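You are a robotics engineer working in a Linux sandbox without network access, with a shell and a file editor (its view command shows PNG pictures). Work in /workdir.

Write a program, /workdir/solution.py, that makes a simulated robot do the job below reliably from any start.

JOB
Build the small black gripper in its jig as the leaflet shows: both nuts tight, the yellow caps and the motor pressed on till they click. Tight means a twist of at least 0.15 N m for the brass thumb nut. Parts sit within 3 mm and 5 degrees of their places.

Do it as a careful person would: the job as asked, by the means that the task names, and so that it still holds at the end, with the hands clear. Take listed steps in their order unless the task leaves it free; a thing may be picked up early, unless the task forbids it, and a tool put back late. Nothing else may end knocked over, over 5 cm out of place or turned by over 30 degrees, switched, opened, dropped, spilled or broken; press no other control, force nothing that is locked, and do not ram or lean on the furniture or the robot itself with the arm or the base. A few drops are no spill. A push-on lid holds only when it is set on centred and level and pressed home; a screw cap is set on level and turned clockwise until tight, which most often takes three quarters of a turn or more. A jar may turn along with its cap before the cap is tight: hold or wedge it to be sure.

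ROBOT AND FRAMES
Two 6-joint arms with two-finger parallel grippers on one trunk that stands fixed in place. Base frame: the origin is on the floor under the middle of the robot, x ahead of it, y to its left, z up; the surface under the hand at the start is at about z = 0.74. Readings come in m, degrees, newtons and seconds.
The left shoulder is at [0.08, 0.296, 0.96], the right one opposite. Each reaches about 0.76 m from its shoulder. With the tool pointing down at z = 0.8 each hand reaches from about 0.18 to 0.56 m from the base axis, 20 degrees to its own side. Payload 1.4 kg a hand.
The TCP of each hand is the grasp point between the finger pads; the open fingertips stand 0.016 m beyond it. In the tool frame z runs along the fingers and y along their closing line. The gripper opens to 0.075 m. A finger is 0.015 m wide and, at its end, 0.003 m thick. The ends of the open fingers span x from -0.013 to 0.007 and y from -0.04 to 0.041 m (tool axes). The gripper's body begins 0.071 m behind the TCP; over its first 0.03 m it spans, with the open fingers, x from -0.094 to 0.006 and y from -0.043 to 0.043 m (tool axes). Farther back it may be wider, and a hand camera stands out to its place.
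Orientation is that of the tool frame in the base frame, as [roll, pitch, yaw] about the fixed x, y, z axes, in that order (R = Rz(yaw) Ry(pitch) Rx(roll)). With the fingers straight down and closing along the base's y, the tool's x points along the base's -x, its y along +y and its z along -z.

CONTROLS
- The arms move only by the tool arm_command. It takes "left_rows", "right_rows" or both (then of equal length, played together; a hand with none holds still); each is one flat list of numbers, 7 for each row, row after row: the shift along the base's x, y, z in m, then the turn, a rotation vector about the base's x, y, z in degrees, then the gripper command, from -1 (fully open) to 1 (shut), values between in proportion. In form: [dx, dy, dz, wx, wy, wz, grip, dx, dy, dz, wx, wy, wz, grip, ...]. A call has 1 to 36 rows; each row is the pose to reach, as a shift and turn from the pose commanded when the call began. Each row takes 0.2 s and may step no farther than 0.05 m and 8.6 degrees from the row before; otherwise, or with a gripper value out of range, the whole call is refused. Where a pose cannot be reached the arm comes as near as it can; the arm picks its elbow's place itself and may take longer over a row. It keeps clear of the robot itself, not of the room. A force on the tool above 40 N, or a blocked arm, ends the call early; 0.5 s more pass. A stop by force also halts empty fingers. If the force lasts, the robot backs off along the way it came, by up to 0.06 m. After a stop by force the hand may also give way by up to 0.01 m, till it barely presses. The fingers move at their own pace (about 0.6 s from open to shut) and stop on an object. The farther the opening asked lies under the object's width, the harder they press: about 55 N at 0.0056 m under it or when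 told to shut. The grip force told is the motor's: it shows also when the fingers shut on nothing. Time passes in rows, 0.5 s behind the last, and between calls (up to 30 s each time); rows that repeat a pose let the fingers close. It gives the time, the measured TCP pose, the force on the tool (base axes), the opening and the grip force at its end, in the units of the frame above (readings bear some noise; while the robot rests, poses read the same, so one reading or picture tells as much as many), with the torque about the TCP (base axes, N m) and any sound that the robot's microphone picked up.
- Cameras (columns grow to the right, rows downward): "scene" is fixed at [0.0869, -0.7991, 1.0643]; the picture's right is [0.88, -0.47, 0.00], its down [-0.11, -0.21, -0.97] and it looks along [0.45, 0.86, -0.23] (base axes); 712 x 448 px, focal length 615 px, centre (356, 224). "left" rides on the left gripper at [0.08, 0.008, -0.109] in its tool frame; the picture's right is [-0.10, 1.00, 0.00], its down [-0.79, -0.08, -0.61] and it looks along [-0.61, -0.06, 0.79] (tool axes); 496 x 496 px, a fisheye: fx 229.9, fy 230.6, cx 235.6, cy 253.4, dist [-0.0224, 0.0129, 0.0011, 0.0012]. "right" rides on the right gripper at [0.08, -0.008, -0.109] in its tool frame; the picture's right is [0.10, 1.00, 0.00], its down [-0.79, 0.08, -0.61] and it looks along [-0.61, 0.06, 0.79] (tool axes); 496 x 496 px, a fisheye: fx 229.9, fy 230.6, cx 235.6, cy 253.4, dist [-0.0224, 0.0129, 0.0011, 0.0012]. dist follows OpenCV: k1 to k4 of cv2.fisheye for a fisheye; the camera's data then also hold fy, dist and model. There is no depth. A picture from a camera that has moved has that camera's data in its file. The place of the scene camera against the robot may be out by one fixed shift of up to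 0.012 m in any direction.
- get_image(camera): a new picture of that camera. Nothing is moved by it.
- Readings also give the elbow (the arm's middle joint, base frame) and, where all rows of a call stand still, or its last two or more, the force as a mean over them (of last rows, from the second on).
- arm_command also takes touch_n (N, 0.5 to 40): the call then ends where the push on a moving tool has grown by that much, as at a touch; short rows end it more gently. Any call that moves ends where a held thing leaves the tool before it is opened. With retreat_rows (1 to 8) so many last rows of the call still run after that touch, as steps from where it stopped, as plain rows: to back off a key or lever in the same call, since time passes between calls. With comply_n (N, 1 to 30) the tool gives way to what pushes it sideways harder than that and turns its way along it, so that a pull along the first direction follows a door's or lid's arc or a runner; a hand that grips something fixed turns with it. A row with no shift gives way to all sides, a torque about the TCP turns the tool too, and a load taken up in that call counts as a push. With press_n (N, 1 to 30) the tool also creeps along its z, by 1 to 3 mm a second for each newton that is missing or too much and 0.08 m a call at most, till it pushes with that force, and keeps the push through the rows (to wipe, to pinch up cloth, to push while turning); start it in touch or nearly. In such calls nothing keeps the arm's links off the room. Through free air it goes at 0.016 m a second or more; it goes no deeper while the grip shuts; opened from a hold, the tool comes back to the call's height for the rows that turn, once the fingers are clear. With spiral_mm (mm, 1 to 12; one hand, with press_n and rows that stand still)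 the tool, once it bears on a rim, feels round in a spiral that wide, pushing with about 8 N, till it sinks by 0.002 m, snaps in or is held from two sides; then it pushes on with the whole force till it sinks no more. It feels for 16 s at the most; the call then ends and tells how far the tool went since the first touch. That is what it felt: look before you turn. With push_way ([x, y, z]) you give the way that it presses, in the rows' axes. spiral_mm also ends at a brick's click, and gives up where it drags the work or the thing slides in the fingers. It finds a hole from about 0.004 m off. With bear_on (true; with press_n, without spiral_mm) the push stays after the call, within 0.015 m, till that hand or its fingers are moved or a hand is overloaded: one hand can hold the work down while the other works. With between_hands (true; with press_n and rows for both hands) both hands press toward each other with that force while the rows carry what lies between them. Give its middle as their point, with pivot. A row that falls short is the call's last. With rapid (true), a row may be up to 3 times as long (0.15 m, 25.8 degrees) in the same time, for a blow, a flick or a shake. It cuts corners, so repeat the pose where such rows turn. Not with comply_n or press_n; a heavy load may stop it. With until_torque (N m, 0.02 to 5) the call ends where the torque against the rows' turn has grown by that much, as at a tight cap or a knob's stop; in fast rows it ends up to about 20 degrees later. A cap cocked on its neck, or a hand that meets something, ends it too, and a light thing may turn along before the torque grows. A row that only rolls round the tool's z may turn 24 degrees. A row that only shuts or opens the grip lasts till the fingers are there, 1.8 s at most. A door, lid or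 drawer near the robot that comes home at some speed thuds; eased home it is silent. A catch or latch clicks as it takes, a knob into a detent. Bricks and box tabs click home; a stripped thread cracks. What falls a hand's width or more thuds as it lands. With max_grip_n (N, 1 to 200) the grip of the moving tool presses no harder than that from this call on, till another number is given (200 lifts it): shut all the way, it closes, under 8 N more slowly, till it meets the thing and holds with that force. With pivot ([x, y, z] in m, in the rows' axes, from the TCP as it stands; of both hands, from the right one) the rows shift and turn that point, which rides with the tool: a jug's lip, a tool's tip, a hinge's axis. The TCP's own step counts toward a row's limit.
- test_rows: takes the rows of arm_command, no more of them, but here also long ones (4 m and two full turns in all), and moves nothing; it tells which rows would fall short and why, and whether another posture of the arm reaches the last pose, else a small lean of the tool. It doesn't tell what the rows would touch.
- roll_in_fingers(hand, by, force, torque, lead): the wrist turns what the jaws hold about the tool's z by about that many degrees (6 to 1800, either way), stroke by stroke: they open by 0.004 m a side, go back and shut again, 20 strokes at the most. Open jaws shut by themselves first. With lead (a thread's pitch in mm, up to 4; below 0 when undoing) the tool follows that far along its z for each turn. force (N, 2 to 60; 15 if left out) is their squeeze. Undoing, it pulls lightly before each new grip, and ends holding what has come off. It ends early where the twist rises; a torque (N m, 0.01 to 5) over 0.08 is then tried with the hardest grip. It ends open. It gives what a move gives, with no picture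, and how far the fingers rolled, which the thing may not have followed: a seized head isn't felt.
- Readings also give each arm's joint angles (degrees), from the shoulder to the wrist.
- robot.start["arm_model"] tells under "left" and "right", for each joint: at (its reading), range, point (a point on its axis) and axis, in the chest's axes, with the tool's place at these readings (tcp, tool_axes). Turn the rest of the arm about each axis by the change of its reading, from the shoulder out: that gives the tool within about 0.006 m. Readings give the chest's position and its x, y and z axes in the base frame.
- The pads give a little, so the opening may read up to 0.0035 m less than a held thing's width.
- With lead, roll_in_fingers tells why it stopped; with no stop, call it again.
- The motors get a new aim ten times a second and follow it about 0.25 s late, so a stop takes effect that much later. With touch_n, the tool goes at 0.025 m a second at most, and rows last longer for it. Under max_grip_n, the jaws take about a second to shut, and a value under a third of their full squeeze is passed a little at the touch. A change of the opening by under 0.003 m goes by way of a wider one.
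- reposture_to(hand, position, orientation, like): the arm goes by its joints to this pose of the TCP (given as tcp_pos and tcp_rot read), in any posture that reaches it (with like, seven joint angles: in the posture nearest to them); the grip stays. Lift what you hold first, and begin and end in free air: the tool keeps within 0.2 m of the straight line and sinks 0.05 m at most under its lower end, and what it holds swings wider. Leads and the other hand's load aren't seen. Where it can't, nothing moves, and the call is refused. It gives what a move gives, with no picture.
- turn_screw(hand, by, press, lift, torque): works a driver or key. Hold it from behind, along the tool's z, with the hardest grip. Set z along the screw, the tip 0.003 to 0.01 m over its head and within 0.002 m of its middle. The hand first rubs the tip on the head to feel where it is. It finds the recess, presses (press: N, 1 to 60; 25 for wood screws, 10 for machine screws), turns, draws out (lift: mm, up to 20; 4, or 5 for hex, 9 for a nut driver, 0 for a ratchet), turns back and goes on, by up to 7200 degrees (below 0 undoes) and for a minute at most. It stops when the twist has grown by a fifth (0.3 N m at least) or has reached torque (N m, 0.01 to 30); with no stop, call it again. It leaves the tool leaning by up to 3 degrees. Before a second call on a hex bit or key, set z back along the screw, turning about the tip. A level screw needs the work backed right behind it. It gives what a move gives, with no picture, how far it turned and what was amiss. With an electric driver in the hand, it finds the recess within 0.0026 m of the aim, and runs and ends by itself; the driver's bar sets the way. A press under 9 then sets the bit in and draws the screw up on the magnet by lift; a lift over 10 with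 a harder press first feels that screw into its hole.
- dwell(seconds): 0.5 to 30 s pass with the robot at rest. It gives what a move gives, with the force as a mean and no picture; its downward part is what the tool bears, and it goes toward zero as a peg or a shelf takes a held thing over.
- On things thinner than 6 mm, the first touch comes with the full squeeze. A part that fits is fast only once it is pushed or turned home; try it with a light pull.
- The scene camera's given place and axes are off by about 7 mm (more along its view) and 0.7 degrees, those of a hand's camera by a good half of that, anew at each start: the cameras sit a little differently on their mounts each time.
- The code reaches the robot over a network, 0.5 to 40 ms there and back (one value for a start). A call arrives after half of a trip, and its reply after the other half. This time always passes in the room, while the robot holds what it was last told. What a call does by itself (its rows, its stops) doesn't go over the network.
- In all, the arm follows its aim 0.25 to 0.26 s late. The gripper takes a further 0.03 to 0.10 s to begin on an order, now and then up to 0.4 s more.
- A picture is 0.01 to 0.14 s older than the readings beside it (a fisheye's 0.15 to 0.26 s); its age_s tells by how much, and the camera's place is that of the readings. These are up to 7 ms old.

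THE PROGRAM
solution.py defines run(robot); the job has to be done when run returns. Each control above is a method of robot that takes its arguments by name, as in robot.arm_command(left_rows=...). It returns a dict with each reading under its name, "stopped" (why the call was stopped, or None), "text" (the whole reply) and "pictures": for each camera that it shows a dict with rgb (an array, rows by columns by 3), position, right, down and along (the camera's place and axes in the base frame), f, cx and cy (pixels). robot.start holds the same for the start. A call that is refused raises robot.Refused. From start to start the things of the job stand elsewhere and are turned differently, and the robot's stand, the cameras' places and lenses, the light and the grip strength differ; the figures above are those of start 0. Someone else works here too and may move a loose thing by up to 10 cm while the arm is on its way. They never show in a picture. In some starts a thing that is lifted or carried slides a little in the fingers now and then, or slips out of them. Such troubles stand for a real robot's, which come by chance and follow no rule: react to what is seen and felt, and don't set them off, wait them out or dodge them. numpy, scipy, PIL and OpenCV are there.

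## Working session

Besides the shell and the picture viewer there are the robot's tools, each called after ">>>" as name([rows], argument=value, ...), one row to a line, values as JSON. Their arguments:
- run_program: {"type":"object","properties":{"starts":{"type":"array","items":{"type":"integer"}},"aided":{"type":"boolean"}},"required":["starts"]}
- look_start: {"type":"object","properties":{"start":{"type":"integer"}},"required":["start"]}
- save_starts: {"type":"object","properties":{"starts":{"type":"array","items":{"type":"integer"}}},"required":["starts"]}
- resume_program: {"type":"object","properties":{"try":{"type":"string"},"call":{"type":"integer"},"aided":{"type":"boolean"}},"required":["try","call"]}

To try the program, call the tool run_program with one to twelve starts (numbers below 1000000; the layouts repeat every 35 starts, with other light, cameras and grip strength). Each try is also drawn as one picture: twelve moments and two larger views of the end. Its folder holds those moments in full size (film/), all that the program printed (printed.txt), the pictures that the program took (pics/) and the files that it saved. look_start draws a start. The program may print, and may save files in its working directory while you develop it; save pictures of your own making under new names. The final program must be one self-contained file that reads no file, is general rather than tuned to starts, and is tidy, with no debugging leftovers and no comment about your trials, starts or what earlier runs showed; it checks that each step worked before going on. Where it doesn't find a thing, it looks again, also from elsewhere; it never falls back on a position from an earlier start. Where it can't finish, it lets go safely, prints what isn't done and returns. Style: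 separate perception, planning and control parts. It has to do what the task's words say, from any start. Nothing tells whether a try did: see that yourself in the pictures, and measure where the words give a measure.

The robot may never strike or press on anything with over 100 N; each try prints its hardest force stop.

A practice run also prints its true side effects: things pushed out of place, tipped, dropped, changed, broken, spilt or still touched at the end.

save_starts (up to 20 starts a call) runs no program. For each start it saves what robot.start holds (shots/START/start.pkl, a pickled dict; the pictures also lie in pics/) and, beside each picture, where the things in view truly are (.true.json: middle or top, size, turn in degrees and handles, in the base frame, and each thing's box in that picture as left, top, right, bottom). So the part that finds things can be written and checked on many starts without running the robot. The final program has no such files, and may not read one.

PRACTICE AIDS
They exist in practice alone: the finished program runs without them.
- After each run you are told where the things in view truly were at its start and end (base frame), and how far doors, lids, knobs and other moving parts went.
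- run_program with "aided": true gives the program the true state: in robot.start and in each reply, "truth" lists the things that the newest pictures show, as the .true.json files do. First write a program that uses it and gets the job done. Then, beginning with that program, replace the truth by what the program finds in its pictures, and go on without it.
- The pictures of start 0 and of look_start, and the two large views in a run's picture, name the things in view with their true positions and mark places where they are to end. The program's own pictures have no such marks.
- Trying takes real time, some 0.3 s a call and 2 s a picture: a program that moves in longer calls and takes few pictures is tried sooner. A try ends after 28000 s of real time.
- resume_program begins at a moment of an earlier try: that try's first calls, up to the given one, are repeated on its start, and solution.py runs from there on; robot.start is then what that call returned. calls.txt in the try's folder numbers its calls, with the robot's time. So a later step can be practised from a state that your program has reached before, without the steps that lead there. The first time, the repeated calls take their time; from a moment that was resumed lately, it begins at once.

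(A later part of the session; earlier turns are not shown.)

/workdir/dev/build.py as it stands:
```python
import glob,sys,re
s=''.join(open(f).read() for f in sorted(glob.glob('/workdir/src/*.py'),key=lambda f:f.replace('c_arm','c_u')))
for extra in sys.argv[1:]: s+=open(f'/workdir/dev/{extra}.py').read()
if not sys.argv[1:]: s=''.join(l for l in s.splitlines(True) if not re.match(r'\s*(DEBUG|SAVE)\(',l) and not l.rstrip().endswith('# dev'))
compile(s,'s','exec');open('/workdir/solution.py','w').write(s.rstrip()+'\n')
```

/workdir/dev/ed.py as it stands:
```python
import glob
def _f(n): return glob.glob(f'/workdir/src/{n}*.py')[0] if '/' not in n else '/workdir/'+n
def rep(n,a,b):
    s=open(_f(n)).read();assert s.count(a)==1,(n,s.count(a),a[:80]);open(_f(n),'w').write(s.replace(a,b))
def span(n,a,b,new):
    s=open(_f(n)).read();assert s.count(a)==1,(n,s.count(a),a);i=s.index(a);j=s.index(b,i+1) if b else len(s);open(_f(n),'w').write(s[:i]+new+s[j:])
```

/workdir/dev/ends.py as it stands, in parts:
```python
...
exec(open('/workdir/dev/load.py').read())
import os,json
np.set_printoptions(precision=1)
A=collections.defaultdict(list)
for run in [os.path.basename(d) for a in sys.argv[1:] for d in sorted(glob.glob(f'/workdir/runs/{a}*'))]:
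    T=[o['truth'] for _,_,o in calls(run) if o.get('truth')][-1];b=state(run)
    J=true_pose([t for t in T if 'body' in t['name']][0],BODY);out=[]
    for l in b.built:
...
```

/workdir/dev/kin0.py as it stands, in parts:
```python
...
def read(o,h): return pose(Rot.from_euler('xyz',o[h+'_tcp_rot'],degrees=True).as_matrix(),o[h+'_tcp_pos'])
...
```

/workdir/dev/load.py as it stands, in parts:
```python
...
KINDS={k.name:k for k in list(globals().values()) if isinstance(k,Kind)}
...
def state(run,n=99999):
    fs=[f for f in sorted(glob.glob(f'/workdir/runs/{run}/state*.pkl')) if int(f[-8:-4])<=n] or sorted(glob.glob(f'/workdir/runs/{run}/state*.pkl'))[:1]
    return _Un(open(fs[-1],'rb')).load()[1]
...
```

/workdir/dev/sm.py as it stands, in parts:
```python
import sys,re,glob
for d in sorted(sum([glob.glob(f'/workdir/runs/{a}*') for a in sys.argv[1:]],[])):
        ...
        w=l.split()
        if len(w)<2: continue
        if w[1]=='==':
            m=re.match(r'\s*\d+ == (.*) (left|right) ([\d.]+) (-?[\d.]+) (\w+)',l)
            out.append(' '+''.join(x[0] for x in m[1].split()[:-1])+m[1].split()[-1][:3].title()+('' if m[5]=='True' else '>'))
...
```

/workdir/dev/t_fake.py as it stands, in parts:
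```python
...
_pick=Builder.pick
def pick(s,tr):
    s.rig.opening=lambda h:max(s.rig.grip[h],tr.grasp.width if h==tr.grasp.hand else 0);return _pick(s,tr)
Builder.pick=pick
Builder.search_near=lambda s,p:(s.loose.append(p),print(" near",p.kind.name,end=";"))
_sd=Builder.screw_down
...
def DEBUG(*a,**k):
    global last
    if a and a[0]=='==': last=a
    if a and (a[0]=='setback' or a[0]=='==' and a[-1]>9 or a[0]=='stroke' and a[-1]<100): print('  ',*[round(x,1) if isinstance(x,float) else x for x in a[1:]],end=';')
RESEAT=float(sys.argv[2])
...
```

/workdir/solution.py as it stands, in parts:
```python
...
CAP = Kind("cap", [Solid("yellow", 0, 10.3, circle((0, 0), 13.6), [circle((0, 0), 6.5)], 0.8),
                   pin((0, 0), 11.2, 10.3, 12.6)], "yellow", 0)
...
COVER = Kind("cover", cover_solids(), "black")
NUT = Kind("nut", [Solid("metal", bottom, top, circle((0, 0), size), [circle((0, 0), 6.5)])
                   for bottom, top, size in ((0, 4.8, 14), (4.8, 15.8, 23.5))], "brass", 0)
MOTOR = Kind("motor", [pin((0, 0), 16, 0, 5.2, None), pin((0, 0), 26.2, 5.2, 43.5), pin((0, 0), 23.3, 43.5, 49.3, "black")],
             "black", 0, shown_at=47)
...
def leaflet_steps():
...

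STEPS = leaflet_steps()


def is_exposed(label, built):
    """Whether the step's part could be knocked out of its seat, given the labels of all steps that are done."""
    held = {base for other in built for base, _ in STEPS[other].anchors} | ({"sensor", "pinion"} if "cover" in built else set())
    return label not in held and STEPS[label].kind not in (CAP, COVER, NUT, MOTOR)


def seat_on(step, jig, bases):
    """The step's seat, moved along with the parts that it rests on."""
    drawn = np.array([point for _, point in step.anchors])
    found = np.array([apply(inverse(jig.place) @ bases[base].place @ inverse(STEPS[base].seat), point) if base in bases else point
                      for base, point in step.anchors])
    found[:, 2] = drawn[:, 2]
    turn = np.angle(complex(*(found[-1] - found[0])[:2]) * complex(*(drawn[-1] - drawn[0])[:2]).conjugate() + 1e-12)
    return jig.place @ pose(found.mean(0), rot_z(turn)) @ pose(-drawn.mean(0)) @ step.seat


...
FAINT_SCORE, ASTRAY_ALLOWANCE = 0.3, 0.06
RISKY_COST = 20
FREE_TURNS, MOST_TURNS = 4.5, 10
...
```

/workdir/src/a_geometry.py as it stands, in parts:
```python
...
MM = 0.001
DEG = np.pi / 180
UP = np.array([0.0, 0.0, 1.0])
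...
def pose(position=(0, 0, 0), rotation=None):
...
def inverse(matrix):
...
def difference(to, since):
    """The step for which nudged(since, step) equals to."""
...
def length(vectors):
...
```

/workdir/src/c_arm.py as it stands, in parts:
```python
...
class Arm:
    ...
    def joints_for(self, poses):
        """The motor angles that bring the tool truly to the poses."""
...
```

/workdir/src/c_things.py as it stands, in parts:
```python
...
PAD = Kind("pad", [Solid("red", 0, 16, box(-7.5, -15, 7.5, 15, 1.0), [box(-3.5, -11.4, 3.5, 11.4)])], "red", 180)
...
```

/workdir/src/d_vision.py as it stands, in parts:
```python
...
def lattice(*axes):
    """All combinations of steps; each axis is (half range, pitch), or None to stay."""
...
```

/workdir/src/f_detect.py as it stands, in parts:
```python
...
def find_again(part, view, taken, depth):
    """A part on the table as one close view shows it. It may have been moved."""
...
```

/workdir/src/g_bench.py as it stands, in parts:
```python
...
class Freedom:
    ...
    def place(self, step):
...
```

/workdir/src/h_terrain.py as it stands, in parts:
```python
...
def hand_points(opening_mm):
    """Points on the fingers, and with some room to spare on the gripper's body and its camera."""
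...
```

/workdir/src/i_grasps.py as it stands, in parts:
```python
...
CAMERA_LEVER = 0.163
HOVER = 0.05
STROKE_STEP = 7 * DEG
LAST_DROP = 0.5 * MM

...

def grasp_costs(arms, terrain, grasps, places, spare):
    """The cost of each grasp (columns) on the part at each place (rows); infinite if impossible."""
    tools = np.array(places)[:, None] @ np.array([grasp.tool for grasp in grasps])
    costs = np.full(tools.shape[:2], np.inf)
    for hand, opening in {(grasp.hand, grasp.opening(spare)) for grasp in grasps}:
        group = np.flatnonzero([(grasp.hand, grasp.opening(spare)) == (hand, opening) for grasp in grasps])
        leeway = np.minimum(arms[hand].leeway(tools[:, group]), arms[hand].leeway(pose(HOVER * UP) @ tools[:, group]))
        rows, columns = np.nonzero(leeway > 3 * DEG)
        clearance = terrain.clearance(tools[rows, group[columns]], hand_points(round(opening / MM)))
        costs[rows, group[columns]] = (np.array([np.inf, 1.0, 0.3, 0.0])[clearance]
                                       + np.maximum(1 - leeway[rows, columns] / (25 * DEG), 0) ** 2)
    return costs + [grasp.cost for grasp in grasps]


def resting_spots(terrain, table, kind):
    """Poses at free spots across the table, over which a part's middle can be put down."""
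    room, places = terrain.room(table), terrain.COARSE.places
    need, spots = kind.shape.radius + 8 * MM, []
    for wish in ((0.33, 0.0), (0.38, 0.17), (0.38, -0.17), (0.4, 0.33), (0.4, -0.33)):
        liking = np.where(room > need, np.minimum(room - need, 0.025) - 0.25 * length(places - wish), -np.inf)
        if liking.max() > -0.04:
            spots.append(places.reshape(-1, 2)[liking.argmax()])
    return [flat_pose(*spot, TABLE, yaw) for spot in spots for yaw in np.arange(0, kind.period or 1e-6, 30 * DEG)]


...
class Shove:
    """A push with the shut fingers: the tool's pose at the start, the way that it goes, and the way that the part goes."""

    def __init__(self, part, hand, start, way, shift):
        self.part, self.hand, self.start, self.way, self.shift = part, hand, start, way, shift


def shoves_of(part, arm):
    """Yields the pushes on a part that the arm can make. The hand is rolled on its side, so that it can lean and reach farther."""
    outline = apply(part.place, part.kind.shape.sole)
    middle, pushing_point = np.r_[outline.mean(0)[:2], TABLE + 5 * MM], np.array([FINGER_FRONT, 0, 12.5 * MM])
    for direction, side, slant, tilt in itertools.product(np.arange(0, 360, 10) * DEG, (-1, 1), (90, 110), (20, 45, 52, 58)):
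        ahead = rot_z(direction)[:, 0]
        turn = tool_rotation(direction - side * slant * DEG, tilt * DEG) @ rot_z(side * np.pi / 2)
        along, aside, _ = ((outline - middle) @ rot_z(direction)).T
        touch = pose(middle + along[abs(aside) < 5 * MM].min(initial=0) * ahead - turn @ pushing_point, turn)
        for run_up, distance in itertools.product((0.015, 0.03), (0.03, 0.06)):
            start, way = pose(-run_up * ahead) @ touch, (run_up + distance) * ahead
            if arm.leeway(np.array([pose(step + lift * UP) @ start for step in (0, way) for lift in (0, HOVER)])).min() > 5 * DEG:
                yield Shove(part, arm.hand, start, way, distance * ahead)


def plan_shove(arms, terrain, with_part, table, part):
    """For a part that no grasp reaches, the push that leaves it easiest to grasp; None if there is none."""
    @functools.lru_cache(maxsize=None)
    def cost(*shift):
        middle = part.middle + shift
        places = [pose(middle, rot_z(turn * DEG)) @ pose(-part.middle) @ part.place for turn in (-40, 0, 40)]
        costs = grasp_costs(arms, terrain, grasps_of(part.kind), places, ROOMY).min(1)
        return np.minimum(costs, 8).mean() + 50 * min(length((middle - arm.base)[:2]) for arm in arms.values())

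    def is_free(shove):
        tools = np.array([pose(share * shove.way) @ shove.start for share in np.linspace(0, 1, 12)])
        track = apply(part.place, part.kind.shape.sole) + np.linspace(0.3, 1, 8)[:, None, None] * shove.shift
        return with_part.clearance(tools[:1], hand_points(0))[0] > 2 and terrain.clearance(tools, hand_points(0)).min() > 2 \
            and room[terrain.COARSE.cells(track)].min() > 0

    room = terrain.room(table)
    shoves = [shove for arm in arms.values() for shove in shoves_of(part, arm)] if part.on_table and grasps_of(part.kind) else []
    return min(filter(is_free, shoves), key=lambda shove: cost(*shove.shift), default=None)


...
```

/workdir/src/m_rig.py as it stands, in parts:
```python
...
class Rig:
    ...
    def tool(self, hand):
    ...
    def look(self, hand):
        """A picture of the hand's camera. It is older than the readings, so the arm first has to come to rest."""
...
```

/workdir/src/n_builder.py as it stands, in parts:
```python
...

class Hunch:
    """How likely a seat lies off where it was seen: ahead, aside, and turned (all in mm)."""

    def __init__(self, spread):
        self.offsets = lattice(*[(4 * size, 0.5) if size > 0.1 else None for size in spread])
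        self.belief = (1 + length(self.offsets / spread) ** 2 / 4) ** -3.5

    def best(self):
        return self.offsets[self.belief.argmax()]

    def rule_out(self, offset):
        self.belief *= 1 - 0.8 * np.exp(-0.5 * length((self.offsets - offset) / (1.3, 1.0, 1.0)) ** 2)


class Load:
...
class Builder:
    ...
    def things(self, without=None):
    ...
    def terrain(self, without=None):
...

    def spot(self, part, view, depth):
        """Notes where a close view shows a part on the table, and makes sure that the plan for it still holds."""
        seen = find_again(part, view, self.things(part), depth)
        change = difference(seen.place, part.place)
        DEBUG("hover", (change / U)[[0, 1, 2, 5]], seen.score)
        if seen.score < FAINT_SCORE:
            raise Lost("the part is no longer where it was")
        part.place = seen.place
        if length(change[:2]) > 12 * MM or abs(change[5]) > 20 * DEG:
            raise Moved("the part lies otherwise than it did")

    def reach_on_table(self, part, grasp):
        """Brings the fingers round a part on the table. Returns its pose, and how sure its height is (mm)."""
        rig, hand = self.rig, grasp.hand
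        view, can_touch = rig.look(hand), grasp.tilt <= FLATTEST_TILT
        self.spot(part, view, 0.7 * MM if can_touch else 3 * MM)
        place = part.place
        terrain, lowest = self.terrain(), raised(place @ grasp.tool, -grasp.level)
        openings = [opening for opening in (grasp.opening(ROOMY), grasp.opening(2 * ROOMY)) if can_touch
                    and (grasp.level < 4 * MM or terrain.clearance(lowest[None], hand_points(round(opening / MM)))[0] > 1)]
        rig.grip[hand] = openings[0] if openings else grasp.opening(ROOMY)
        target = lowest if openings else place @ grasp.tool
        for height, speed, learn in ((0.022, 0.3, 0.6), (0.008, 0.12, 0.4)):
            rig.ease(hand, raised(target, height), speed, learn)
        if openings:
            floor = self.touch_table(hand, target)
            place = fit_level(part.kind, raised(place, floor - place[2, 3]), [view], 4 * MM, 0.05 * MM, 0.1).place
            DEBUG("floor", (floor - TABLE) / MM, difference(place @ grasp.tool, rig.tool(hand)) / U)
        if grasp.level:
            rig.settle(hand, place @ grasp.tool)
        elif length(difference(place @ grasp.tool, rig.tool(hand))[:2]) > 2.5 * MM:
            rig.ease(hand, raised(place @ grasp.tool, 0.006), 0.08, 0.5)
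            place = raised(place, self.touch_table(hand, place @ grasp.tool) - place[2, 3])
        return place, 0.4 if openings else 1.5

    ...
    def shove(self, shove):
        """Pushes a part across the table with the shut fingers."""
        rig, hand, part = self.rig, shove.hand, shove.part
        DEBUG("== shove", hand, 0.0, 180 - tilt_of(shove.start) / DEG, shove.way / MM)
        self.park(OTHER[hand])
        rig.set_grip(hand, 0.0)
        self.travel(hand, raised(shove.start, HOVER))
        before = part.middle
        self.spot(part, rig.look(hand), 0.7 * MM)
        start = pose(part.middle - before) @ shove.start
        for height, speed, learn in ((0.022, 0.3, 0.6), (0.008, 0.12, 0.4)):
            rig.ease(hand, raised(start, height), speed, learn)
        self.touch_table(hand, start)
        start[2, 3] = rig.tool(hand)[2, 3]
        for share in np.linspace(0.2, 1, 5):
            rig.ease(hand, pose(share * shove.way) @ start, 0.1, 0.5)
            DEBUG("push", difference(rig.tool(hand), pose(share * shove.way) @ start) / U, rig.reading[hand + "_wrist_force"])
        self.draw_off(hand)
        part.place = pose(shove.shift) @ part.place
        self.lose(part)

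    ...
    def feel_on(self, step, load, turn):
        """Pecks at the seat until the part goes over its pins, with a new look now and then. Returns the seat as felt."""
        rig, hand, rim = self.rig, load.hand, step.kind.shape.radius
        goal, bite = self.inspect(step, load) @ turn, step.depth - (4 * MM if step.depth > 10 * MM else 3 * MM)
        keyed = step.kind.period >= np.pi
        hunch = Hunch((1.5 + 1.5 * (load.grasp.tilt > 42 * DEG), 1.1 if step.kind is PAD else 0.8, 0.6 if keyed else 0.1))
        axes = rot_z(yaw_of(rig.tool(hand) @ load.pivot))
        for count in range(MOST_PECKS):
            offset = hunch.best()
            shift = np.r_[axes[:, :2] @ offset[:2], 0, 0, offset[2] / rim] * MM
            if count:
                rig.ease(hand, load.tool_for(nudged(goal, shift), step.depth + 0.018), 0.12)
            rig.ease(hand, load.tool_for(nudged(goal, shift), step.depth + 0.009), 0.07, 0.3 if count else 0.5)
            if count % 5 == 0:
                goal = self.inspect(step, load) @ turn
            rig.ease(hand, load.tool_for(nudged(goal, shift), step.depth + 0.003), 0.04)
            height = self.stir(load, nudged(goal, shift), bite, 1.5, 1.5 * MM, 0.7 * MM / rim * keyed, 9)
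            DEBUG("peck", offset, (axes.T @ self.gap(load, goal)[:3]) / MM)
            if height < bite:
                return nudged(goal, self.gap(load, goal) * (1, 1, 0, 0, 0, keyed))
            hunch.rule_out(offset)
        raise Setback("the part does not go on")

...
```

```bash
cd /workdir && cat > /tmp/e.py <<'E'
exec(open('dev/ed.py').read())
span('n_','class Hunch:','    def best(self):','''class Hunch:
    """How likely a seat lies off where it was seen: ahead, aside, and turned (all in mm).

    A small part in a leaning hand skids ahead as it lands, so the best aim is a little behind.
    """

    def __init__(self, kind, tilt):
        ahead, aside, skid = (2.0, 1.1, 2.4) if kind is PAD else (1.5, 0.8, 1.3 * (kind.shape.radius < 40 * MM))
        spread = (3.0 if tilt > 42 * DEG else ahead, aside, 0.6 if kind.period >= np.pi else 0.1)
        offsets = lattice(*[(4 * size, 0.5) if size > 0.1 else None for size in spread])
        self.offsets = offsets - (skid * np.sin(tilt), 0, 0)
        self.belief = (1 + length(offsets / spread) ** 2 / 4) ** -3.5

''')
rep('n_','''        keyed = step.kind.period >= np.pi
        hunch = Hunch((1.5 + 1.5 * (load.grasp.tilt > 42 * DEG), 1.1 if step.kind is PAD else 0.8, 0.6 if keyed else 0.1))
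''','''        keyed, hunch = step.kind.period >= np.pi, Hunch(step.kind, load.grasp.tilt)
''')
span('i_','def grasp_costs','def resting_spots','''def posture_costs(arm, tools):
    """The cost of going down to each pose of the tool. An arm that is nearly stretched follows its aim badly."""
    ends = np.array([tools, pose(HOVER * UP) @ tools])
    leeway, elbow = arm.leeway(ends).min(0), arm.joints_for(ends)[..., 2].min(0)
    costs = np.maximum(1 - leeway / (25 * DEG), 0) ** 2 + STRETCH_COST * np.maximum((36 * DEG - elbow) / (16 * DEG), 0) ** 2
    return np.where(leeway > 3 * DEG, costs, np.inf)


def grasp_costs(arms, terrain, grasps, places, spare):
    """The cost of each grasp (columns) on the part at each place (rows); infinite if impossible."""
    tools = np.array(places)[:, None] @ np.array([grasp.tool for grasp in grasps])
    costs = np.zeros(tools.shape[:2])
    for hand, opening in {(grasp.hand, grasp.opening(spare)) for grasp in grasps}:
        group = np.flatnonzero([(grasp.hand, grasp.opening(spare)) == (hand, opening) for grasp in grasps])
        costs[:, group] = posture_costs(arms[hand], tools[:, group])
        rows, columns = np.nonzero(np.isfinite(costs[:, group]))
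        clearance = terrain.clearance(tools[rows, group[columns]], hand_points(round(opening / MM)))
        costs[rows, group[columns]] += np.array([np.inf, 1.0, 0.3, 0.0])[clearance]
    return costs + [grasp.cost for grasp in grasps]


''')
rep('i_','HOVER = 0.05\n','HOVER = 0.05\nSTRETCH_COST = 20\n')
rep('dev/t_fake.py','''def pick(s,tr):
''','''import os
STRETCH_COST=float(os.environ.get('SC',STRETCH_COST))
def pick(s,tr):
    e=s.arms[tr.grasp.hand].joints_for(np.array([tr.source,tr.goal])@tr.grasp.tool)[:,2]/DEG
    if e.min()<30 or tr.final and tr.grasp.tilt>46*DEG: print(' <%s t%d e%d,%d%s>'%(tr.part.kind.name,tr.grasp.tilt/DEG+.1,*e,'' if tr.final else '>'),end='')
''')
E
python /tmp/e.py; python -c "
exec(open('dev/load.py').read())
print({k:round(v.shape.radius/MM) for k,v in KINDS.items()})
seen={}
for d in sorted(glob.glob('runs/03*_start*')+glob.glob('runs/02[6-9]*_start*')):
    n=int(d.split('start')[1])%35
    try: seen[n]=(d[5:],(state(d[5:],1).jig.place[:2,3]/MM).round())
    except Exception as e: pass
print(sorted(seen.items(),key=lambda x:-x[1][1][0]))
"; ls /tmp/sv*.pkl | tr '\n' ' '
```

```text
{'jig': 129, 'body': 59, 'brass gear link': 33, 'steel gear link': 33, 'idler link': 28, 'sensor': 13, 'pinion': 12, 'left finger': 47, 'right finger': 47, 'cap': 7, 'pad': 16, 'cover': 64, 'nut': 12, 'motor': 13}
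[(6, ('034_start146', array([572., -65.]))), (13, ('034_start153', array([543.,  -4.]))), (32, ('034_start67', array([540., -47.]))), (9, ('034_start149', array([ 538., -114.]))), (5, ('026_start75', array([534.,  90.]))), (8, ('031_start78', array([534.,  85.]))), (16, ('034_start156', array([534.,  22.]))), (10, ('028_start80', array([529., -22.]))), (15, ('026_start85', array([529., -13.]))), (19, ('034_start159', array([529., -76.]))), (17, ('032_start122', array([528.,  37.]))), (12, ('028_start82', array([522.,  38.]))), (2, ('028_start72', array([519.,  82.]))), (30, ('034_start65', array([489., -26.]))), (7, ('028_start77', array([485.,  94.]))), (4, ('026_start74', array([483.,  89.]))), (11, ('034_start151', array([479., -17.]))), (0, ('034_start140', array([479., -14.]))), (1, ('034_start141', array([476., -16.]))), (18, ('028_start88', array([475.,  29.]))), (3, ('034_start143', array([473., -12.]))), (14, ('034_start154', array([473.,  -9.]))), (33, ('032_start33', array([470., -23.]))), (34, ('032_start34', array([469.,  40.]))), (31, ('032_start31', array([466.,  38.])))]
/tmp/sv0.pkl /tmp/sv36.pkl /tmp/sv37.pkl /tmp/sv41.pkl /tmp/sv42.pkl /tmp/sv43.pkl /tmp/sv47.pkl /tmp/sv48.pkl /tmp/sv50.pkl /tmp/sv51.pkl /tmp/sv52.pkl /tmp/sv54.pkl 
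```

```bash
cd /workdir && export OMP_NUM_THREADS=1 OPENBLAS_NUM_THREADS=1; L="034_start146 034_start153 034_start67 034_start149 031_start78 034_start156 034_start159 032_start122 034_start65 032_start34"; (SC=0 python dev/t_fake.py 0 0 $L > /tmp/o0 2>&1 &  SC=20 python dev/t_fake.py 0 0 $L > /tmp/o1 2>&1; wait); cat /tmp/o0; echo; cat /tmp/o1
```

```text
034_start146: <steel gear link t50 e145,35> <idler link t50 e104,51> <pad t50 e149,52> sim 1089 cpu 8
034_start153:   right pad right 30.0 52.0 False 13.4; sim 939 cpu 6
034_start67: near idler link;   right idler link right 5.8 50.0 False 9.2; sim 1030 cpu 9
034_start149: sim 1004 cpu 8
031_start78:   left finger left 6.0 50.0 False 9.3; FAIL AttributeError("'ToppledKind' object has no attribute 'name'") ('==', 'motor', 'left', 26.6, np.float64(35.0), False, np.float64(1.820125)) sim 987 cpu 8
034_start156: sim 1002 cpu 6
034_start159: sim 1106 cpu 9
032_start122: sim 1034 cpu 9
034_start65: sim 897 cpu 5
032_start34: sim 1016 cpu 7

034_start146: <steel gear link t50 e106,52> <idler link t50 e104,51> <pad t50 e149,52> <pad t50 e37,63> sim 1088 cpu 8
034_start153:   right pad right 30.0 52.0 False 17.4; sim 939 cpu 6
034_start67: near idler link;   right idler link right 5.8 50.0 False 9.4; sim 1036 cpu 9
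034_start149: sim 1004 cpu 9
031_start78:   left finger left 6.0 50.0 False 9.3; FAIL AttributeError("'ToppledKind' object has no attribute 'name'") ('==', 'motor', 'left', 26.6, np.float64(35.0), False, np.float64(1.820125)) sim 987 cpu 8
034_start156: sim 1002 cpu 6
034_start159: sim 1115 cpu 9
032_start122: sim 1066 cpu 9
034_start65: sim 903 cpu 6
032_start34: sim 1016 cpu 7
```

```bash
cd /workdir && cat > /tmp/e.py <<'E'
exec(open('dev/ed.py').read())
rep('i_','np.maximum((36 * DEG - elbow) / (16 * DEG), 0)','np.maximum((44 * DEG - elbow) / (24 * DEG), 0)')
rep('i_','''    def __init__(self, part, hand, start, way, shift):
        self.part, self.hand, self.start, self.way, self.shift = part, hand, start, way, shift
''','''    def __init__(self, part, arm, start, way, shift):
        self.part, self.hand, self.start, self.way, self.shift = part, arm.hand, start, way, shift
        self.cost = posture_costs(arm, np.array([start, pose(way) @ start])).max()
''')
rep('i_','''            start, way = pose(-run_up * ahead) @ touch, (run_up + distance) * ahead
            if arm.leeway(np.array([pose(step + lift * UP) @ start for step in (0, way) for lift in (0, HOVER)])).min() > 5 * DEG:
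                yield Shove(part, arm.hand, start, way, distance * ahead)
''','''            shove = Shove(part, arm, pose(-run_up * ahead) @ touch, (run_up + distance) * ahead, distance * ahead)
            if np.isfinite(shove.cost):
                yield shove
''')
rep('i_','key=lambda shove: cost(*shove.shift), default','key=lambda shove: shove.cost + cost(*shove.shift), default')
rep('n_','''    def spot(self, part, view, depth):
        """Notes where a close view shows a part on the table, and makes sure that the plan for it still holds."""
        seen = find_again(part, view, self.things(part), depth)
        change = difference(seen.place, part.place)
''','''    def spot(self, part, view, tool, depth):
        """Notes where a close view shows a part on the table, and makes sure that the tool's pose planned for it still serves."""
        seen = find_again(part, view, self.things(part), depth)
        change = difference(seen.place, part.place)
        planned, needed = posture_costs(view.arm, np.array([tool, seen.place @ inverse(part.place) @ tool]))
''')
rep('n_','''or abs(change[5]) > 20 * DEG:''','''or abs(change[5]) > 20 * DEG or needed > planned + 3:''')
rep('n_','self.spot(part, view, 0.7','self.spot(part, view, part.place @ grasp.tool, 0.7')
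rep('n_','self.spot(part, rig.look(hand), 0.7','self.spot(part, rig.look(hand), shove.start, 0.7')
rep('dev/t_fake.py','e.min()<30','e.min()<40')
rep('dev/t_fake.py','p.kind.name,end','p.kind.upright.name,end')
rep('dev/t_fake.py','''    if a and (a[0]=='setback' or''','''    if a and (a[0] in('setback','== shove') or''')
E
python /tmp/e.py; export OMP_NUM_THREADS=1 OPENBLAS_NUM_THREADS=1; (python dev/t_fake.py 0 0 034_start146 034_start153 034_start67 034_start149 026_start75 034_start156 028_start80 026_start85 034_start159 032_start122 028_start82 028_start72 > /tmp/o0 2>&1 &  python dev/t_fake.py 0 0 034_start65 028_start77 026_start74 034_start151 034_start140 034_start141 028_start88 034_start143 034_start154 032_start33 032_start34 032_start31 032_start32 43 > /tmp/o1 2>&1; wait); cat /tmp/o0; echo; cat /tmp/o1
```

```text
034_start146: <steel gear link t50 e106,52> <idler link t50 e104,51> <pad t50 e149,52> sim 1130 cpu 8
034_start153:   right pad right 30.0 54.0 False 19.4; <pad t54 e38,142>> sim 943 cpu 6
034_start67:   left 0.0 52.0 [ -7.81 -44.32   0.  ]; near idler link;   right 0.0 45.0 [-15.39  42.29   0.  ]; near idler link;   left 0.0 52.0 [-22.5  -38.97   0.  ]; near idler link;   right idler link right 5.8 50.0 False 12.3; <idler link t50 e38,102>> sim 1088 cpu 12
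034_start149: sim 1031 cpu 7
026_start75: sim 979 cpu 6
034_start156: <pad t50 e123,56> sim 1006 cpu 5
028_start80:   left 0.0 58.0 [-13.02 -73.86   0.  ]; near motor;   motor left 26.6 55.5 False 17.1; <motor t55 e38,103>> sim 1031 cpu 7
026_start85: sim 1097 cpu 7
034_start159:   right idler link left 5.8 45.0 False 10.2; sim 1101 cpu 7
032_start122: sim 989 cpu 7
028_start82: sim 1003 cpu 6
028_start72: sim 969 cpu 6

034_start65: sim 929 cpu 7
028_start77: sim 974 cpu 6
026_start74: sim 955 cpu 6
034_start151: sim 861 cpu 4
034_start140: sim 959 cpu 6
034_start141: sim 960 cpu 6
028_start88: sim 1028 cpu 6
034_start143: sim 968 cpu 6
034_start154: sim 906 cpu 5
032_start33: sim 966 cpu 6
032_start34: sim 1018 cpu 7
032_start31:   right gear link left 5.8 10.0 False 10.0; sim 988 cpu 8
032_start32:   left 0.0 52.0 [ -7.81 -44.32   0.  ]; near idler link;   right 0.0 45.0 [-15.39  42.29   0.  ]; near idler link;   left 0.0 52.0 [-22.5  -38.97   0.  ]; near idler link;   right idler link right 5.8 50.0 False 11.2; sim 1083 cpu 11
43:   left finger left 6.0 50.0 False 10.0; sim 1030 cpu 8
```

```bash
cd /workdir && export OMP_NUM_THREADS=1 OPENBLAS_NUM_THREADS=1; sed -i 's/^STRETCH_COST=float(os.environ.get(.SC.,STRETCH_COST))/&;RISKY_COST=float(os.environ.get("RC",RISKY_COST))/' dev/t_fake.py; RC=99 python dev/t_fake.py 0 0 028_start80 034_start67 032_start32;SC=0 RC=99 python dev/t_fake.py 0 0 028_start80 034_start67 032_start32 032_start31; python dev/sm.py 028_start80 032_start32 033_start32 034_start67; ls -d runs/*start{10,45,80,115}
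```

```text
028_start80:   motor left 26.6 60.0 False 24.6; sim 1004 cpu 5
034_start67:   left 0.0 52.0 [ -7.81 -44.32   0.  ]; near idler link;   right idler link right 5.8 60.0 False 38.6; <idler link t60 e31,111>> sim 1028 cpu 7
032_start32:   left 0.0 52.0 [ -7.81 -44.32   0.  ]; near idler link;   right idler link right 5.8 60.0 False 35.8; <idler link t60 e35,111>> sim 1023 cpu 7
028_start80:   motor left 26.6 57.0 False 18.3; <motor t57 e31,103>> sim 1023 cpu 5
034_start67:   left 0.0 52.0 [-25.65 -70.48   0.  ]; near idler link;   right idler link right 5.8 50.0 False 9.2; <idler link t50 e37,136>> <idler link t35 e144,35> sim 1030 cpu 7
032_start32:   left 0.0 52.0 [-25.65 -70.48   0.  ]; near idler link;   right idler link right 5.8 50.0 False 9.2; <idler link t50 e39,136>> <idler link t35 e143,35> <right finger t40 e35,116>> sim 1038 cpu 6
032_start31:   right gear link left 5.8 10.0 False 10.0; sim 995 cpu 7
80:  Bod lgLin> lgLin rgLin> rgLin4 liLin riLin Sen Pin2 lFin rFin> rFin liCap lgCap riCap rgCap lPad rPad> rPad Cov> Cov[slid@537] lNut[tight 57@697] rNut[tight 56@845] Mot> Mot[DONE@890]
32:  Bod lgLin rgLin liLin> liLin[resurvey 0@235][resurvey 0@267][resurvey 0@299]
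runs/026_start80
runs/027_start80
runs/028_start80Traceback (most recent call last):
  File "/workdir/dev/sm.py", line 9, in <module>
    out.append(' '+''.join(x[0] for x in m[1].split()[:-1])+m[1].split()[-1][:3].title()+('' if m[5]=='True' else '>'))
                                         ~^^^
TypeError: 'NoneType' object is not subscriptable
ls: cannot access 'runs/*start10': No such file or directory
ls: cannot access 'runs/*start45': No such file or directory
ls: cannot access 'runs/*start115': No such file or directory
```

```bash
cd /workdir && cat > /tmp/e.py <<'E'
exec(open('dev/ed.py').read())
rep('n_','RISKY_COST = 20','RISKY_COST = 25')
span('i_','STEPS = leaflet_steps()','def seat_on','''STEPS = leaflet_steps()
HELD_DOWN_BY = {"sensor": "cover", "pinion": "cover", "left finger": "left idler cap", "right finger": "right idler cap"}


def is_exposed(label, built):
    """Whether the step's part could be knocked out of its seat, given the labels of all steps that are done."""
    bases = {base for other in built for base, _ in STEPS[other].anchors}
    return label not in bases and HELD_DOWN_BY.get(label) not in built and STEPS[label].kind not in (CAP, COVER, NUT, MOTOR)


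''')
rep('dev/sm.py',"        if w[1]=='==':\n","        if w[1:3]==['==','shove']: out.append(' SHOVE')\n        elif w[1]=='==':\n")
E
python /tmp/e.py; python dev/build.py; python -m pyflakes solution.py 2>&1 | head; awk 'length>130' solution.py | wc -l; awk 'length>140' solution.py | wc -l; wc solution.py; sed -n 1,345p solution.py
```

```text
python3.13: No module named pyflakes
22
1
  2603  15948 133349 solution.py
"""Builds the link gripper in its jig, step by step as the leaflet shows.

The file has five parts: geometry, models of the things, perception, planning and control.
Poses are 4 x 4 matrices in metres. The things' drawings are in millimetres, in the jig's
axes: x to the right, y towards the gripper's finger tips, z up.
"""
import collections
import contextlib
import functools
import itertools

import cv2
import numpy as np
from scipy import ndimage
from scipy.spatial import ConvexHull, cKDTree
from scipy.spatial.transform import Rotation

# ======================================================================================
# Geometry
# ======================================================================================

MM = 0.001
DEG = np.pi / 180
UP = np.array([0.0, 0.0, 1.0])
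HANDS = ("left", "right")
OTHER = {"left": "right", "right": "left"}
OUTWARD = {"left": 1.0, "right": -1.0}


def rot_x(angle):
    c, s = np.cos(angle), np.sin(angle)
    return np.array([[1, 0, 0], [0, c, -s], [0, s, c]])


def rot_y(angle):
    c, s = np.cos(angle), np.sin(angle)
    return np.array([[c, 0, s], [0, 1, 0], [-s, 0, c]])


def rot_z(angle):
    c, s = np.cos(angle), np.sin(angle)
    return np.array([[c, -s, 0], [s, c, 0], [0, 0, 1]])


def rot_of(vector):
    return cv2.Rodrigues(np.asarray(vector, float))[0]


def vector_of(rotation):
    return Rotation.from_matrix(rotation).as_rotvec()


def pose(position=(0, 0, 0), rotation=None):
    matrix = np.eye(4)
    matrix[:3, 3] = position
    if rotation is not None:
        matrix[:3, :3] = rotation
    return matrix


def many_poses(positions, rotation_vectors):
    matrices = np.tile(np.eye(4), (len(positions), 1, 1))
    matrices[:, :3, :3], matrices[:, :3, 3] = Rotation.from_rotvec(rotation_vectors).as_matrix(), positions
    return matrices


def flat_pose(x, y, z, yaw=0.0):
    return pose((x, y, z), rot_z(yaw))


def inverse(matrix):
    return pose(-matrix[:3, :3].T @ matrix[:3, 3], matrix[:3, :3].T)


def apply(matrix, points):
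    return np.asarray(points) @ matrix[:3, :3].T + matrix[:3, 3]


def nudged(matrix, step):
    """The pose shifted by step[:3] and turned about its own origin by step[3:], in outer axes."""
    return pose(matrix[:3, 3] + step[:3], rot_of(step[3:]) @ matrix[:3, :3])


def difference(to, since):
    """The step for which nudged(since, step) equals to."""
    return np.r_[to[:3, 3] - since[:3, 3], vector_of(to[:3, :3] @ since[:3, :3].T)]


def raised(matrix, height):
    return pose(matrix[:3, 3] + height * UP, matrix[:3, :3])


def yaw_of(matrix):
    return np.arctan2(matrix[1, 0] - matrix[0, 1], matrix[0, 0] + matrix[1, 1])


def tilt_of(matrix):
    return np.arccos(np.clip(matrix[2, 2], -1, 1))


def wrapped(angle, period=2 * np.pi):
    return (angle + period / 2) % period - period / 2


def length(vectors):
    return np.linalg.norm(vectors, axis=-1)


def unit(vectors):
    return vectors / (length(vectors)[..., None] + 1e-12)


# ======================================================================================
# Models of the things
# ======================================================================================


def arc(centre, radius, start, end, step=15):
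    angles = np.linspace(start, end, max(2, round(abs(end - start) / step) + 1)) * DEG
    return np.asarray(centre) + radius * np.c_[np.cos(angles), np.sin(angles)]


def circle(centre, diameter):
    return arc(centre, diameter / 2, 0, 350, 10)


def rounded(corners, radii):
    """A polygon whose corners are rounded off with the given radii."""
    corners, points = np.asarray(corners, float), []
    for i, radius in enumerate(np.broadcast_to(radii, len(corners))):
        before = unit(corners[i] - corners[i - 1])
        after = unit(corners[(i + 1) % len(corners)] - corners[i])
        turn = np.arctan2(before[0] * after[1] - before[1] * after[0], before @ after)
        inward = np.sign(turn) * np.array([-before[1], before[0]])
        centre = corners[i] + radius * (inward - before * abs(np.tan(turn / 2)))
        start = np.arctan2(-inward[1], -inward[0]) / DEG
        points += list(arc(centre, radius, start, start + turn / DEG)) if radius else [corners[i]]
    return np.array(points)


def box(x0, y0, x1, y1, radius=0):
    return rounded([(x0, y0), (x1, y0), (x1, y1), (x0, y1)], radius)


def mirrored(outline):
    return (np.asarray(outline) * (-1, 1))[::-1]


def teeth(count, root, tip, foot_width, tip_width, phase):
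    """The outline of a spur gear, with one tooth at the angle phase (degrees)."""
    flank = np.array([(root, -foot_width / 2, 0), (tip, -tip_width / 2, 0),
                      (tip, tip_width / 2, 0), (root, foot_width / 2, 0)])
    return np.vstack([flank @ rot_z((phase + 360 * i / count) * DEG).T for i in range(count)])[:, :2]


class Solid:
    """An upright prism: a counter-clockwise outline with holes, between two heights (mm)."""

    def __init__(self, material, bottom, top, outline, holes=(), spacing=1.2):
        self.material, self.bottom, self.top, self.spacing = material, bottom, top, spacing
        self.outline, self.holes = np.asarray(outline, float), list(holes)

    def mirror(self):
        return Solid(self.material, self.bottom, self.top, mirrored(self.outline),
                     [mirrored(hole) for hole in self.holes], self.spacing)

    def loops(self):
        return [self.outline] + [hole[::-1] for hole in self.holes]


class Edges:
    """Sample points on a thing's edges: place, direction, outward side and material."""

    def __init__(self, points, tangents, outward, materials):
        self.points, self.tangents, self.outward, self.materials = points, tangents, outward, materials

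    def __len__(self):
        return len(self.points)

    def __getitem__(self, chosen):
        return Edges(self.points[chosen], self.tangents[chosen], self.outward[chosen], self.materials[chosen])


class Shape:
    """A rigid thing made of solids. It tells which edges a camera sees and what it hides."""

    CELL = 0.25 * MM

    def __init__(self, solids):
        self.solids = solids
        self._sample_edges()
        self._map_out(np.array([(*corner, z) for solid in solids for corner in solid.outline for z in (solid.bottom, solid.top)]) * MM)

    def _map_out(self, corners):
        """Notes the shape's bounds, its heights as seen from above, and points on its roof and its sole."""
        self.low, self.high = corners.min(0) - (MM, MM, 0), corners.max(0) + (MM, MM, 0)
        self.middle = (self.low + self.high) / 2
        self.radius = length((corners - self.middle)[:, :2]).max()
        self.heights = np.full(np.ceil((self.high - self.low)[:2] / self.CELL).astype(int) + 1, self.low[2] - MM, np.float32)
        self._draw_heights()
        self.roof, self.sole = self._top_points(0.75 * MM), self._top_points(2.5 * MM) * (1, 1, 0)

    def _sample_edges(self):
        """Each sample has the normals of the two faces that meet in it."""
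        rows = []
        for solid in self.solids:
            if solid.material is None:
                continue
            material = MATERIALS.index(solid.material)
            for loop in solid.loops():
                sides = np.roll(loop, -1, 0) - loop
                ends = np.cumsum(length(sides))
                along = np.c_[unit(sides), np.zeros(len(loop))]
                normals = np.cross(along, UP)
                count = round(ends[-1] / solid.spacing)
                for distance in (np.arange(count) + 0.5) * ends[-1] / count:
                    i = np.searchsorted(ends, distance)
                    x, y = loop[i] + sides[i] - (ends[i] - distance) * along[i, :2]
                    rows.append((x, y, solid.top, *along[i], *normals[i], *UP, material))
                    rows.append((x, y, solid.bottom, *along[i], *normals[i], *-UP, material))
                for i in np.flatnonzero(np.cross(np.roll(along, 1, 0), along)[:, 2] > 0):
                    for z in np.arange(solid.bottom + 1, solid.top - 0.9, solid.spacing):
                        rows.append((*loop[i], z, *UP, *normals[i - 1], *normals[i], material))
        rows = np.array(rows)
        self.points, self.tangents = rows[:, :3] * MM, rows[:, 3:6]
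        self.faces, self.materials = (rows[:, 6:9], rows[:, 9:12]), rows[:, 12].astype(int)

    def _draw_heights(self):
        for solid in sorted(self.solids, key=lambda solid: solid.top):
            mask = np.zeros(self.heights.shape, np.uint8)
            loops = [(loop * MM - self.low[:2])[:, ::-1] / self.CELL for loop in solid.loops()]
            cv2.fillPoly(mask, [np.round(loop).astype(np.int32) for loop in loops], 1)
            self.heights[cv2.erode(mask, np.ones((3, 3))) > 0] = solid.top * MM

    def _top_points(self, spacing):
        stride = round(spacing / self.CELL)
        heights = self.heights[::stride, ::stride]
        covered = heights > self.low[2]
        return np.c_[self.low[:2] + np.argwhere(covered) * stride * self.CELL, heights[covered]]

    def _cells(self, points):
        cells = np.round((points[..., :2] - self.low[:2]) / self.CELL).astype(int)
        cells = np.clip(cells, 0, np.array(self.heights.shape) - 1)
        return cells[..., 0], cells[..., 1]

    def height_at(self, points):
        return self.heights[self._cells(points)]

    def bulk(self):
        """Points that fill the space under the roof."""
        return np.vstack([self.roof[self.roof[:, 2] > z] * (1, 1, 0) + z * UP for z in np.arange(0.2 * MM, self.high[2], 0.7 * MM)])

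    def stable_faces(self):
        """The outward normals of the faces on which the shape can rest, with its centre's height on each."""
        planes, centre = ConvexHull(self.points).equations, self.bulk().mean(0)
        heights = -(planes[:, :3] @ centre + planes[:, 3])
        feet = centre + heights[:, None] * planes[:, :3]
        stable = (feet @ planes[:, :3].T + planes[:, 3]).max(1) < 1e-9
        return planes[stable, :3], heights[stable]

    def edges_from(self, eye):
        """The outlines, and the creases round the level faces, that are turned to the eye."""
        first, second = (np.sum((eye - self.points) * face, 1) > 0 for face in self.faces)
        crease = first & second & (abs(self.faces[1][:, 2]) > 0.5)
        outward = np.where(crease[:, None], self.faces[0] - self.faces[1], self.faces[0] + self.faces[1])
        materials = np.where(crease, CREASE_OF[self.materials], self.materials)
        edges = Edges(self.points, self.tangents, outward, materials)
        edges = edges[((first != second) | crease) & (materials >= 0)]
        return edges[~self.hides(edges.points + 0.3 * MM * unit(self._lift(edges)), eye)]

    @staticmethod
    def _lift(edges):
        return np.c_[edges.outward[:, :2], np.abs(edges.outward[:, 2])]

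    def hides(self, points, eye):
        """Which of the points (in this thing's frame) are hidden behind it from the eye."""
        rays = eye - points + 1e-9
        bounds = np.sort([(self.low - points) / rays, (self.high - points) / rays], axis=0)
        enter = np.maximum(bounds[0].max(1), 0.6 * MM / length(rays))
        leave = np.minimum(bounds[1].min(1), 1.0)
        hidden = leave > enter
        if hidden.any():
            span = (leave - enter)[hidden]
            steps = np.linspace(0, 1, int(np.clip((span * length(rays[hidden])).max() / MM, 2, 70)))
            way = points[hidden, None] + (enter[hidden, None] + span[:, None] * steps)[..., None] * rays[hidden, None]
            hidden[hidden] = (self.height_at(way) - 0.2 * MM > way[..., 2]).any(1)
        return hidden


class ToppledShape(Shape):
    """A shape that lies on another of its sides; rest is the pose of its upright frame."""

    CELL = MM

    def __init__(self, upright, rest):
        self.upright, self.rest, self.points = upright, rest, apply(rest, upright.points)
        self._map_out(self.points)

    def _draw_heights(self):
        bulk = np.clip(apply(self.rest, self.upright.bulk()), self.points.min(0), self.points.max(0))
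        np.maximum.at(self.heights, self._cells(bulk), bulk[:, 2])

    def edges_from(self, eye):
        edges, turn = self.upright.edges_from(apply(inverse(self.rest), eye)), self.rest[:3, :3]
        return Edges(apply(self.rest, edges.points), edges.tangents @ turn.T, edges.outward @ turn.T, edges.materials)

    def hides(self, points, eye):
        return self.upright.hides(apply(inverse(self.rest), points), apply(inverse(self.rest), eye))


class Hulls:
    """Convex bodies that stand in a camera's way."""

    def __init__(self, corner_sets, margin):
        self.planes = [np.unique(ConvexHull(corners).equations.round(6), axis=0) for corners in corner_sets]
        self.margin = margin

    def hides(self, points, eye):
        hidden = np.zeros(len(points), bool)
        for planes in self.planes:
            start = points @ planes[:, :3].T + planes[:, 3] - self.margin
            rate = (eye - points) @ planes[:, :3].T + 1e-12
            enter = np.where(rate < 0, -start / rate, 0).max(1)
            leave = np.where(rate > 0, -start / rate, 1).min(1)
            hidden |= np.maximum(enter, 0) < np.minimum(leave, 1)
        return hidden


# For each material, the mix of red, green and blue that falls on leaving it. Bare metal
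# mirrors its surroundings, so any change of colour counts there.
EDGE_COLOURS = {
    "black": (-0.45, -0.35, -0.2), "green": (-1.2, 0.6, 0.0), "plate": (-0.95, 0.0, 1.0),
    "red": (0.6, -0.9, 0.0), "blue": (-0.6, 0.0, 0.5), "yellow": (0.2, 0.45, -0.95),
    "white": (0.0, 0.3, 0.7), "crease": (0.5, 0.5, 0.5), "metal": (0.0, 0.0, 0.0),
}
MATERIALS = list(EDGE_COLOURS)
METAL = MATERIALS.index("metal")
CREASES = {"plate": "crease", "red": "metal", "blue": "metal", "white": "white", "yellow": "metal", "metal": "metal"}
CREASE_OF = np.array([MATERIALS.index(CREASES[name]) if name in CREASES else -1 for name in MATERIALS])

def pin(centre, diameter, bottom, top, material="metal"):
    return Solid(material, bottom, top, circle(centre, diameter), spacing=0.8)


def both_sides(solids):
```

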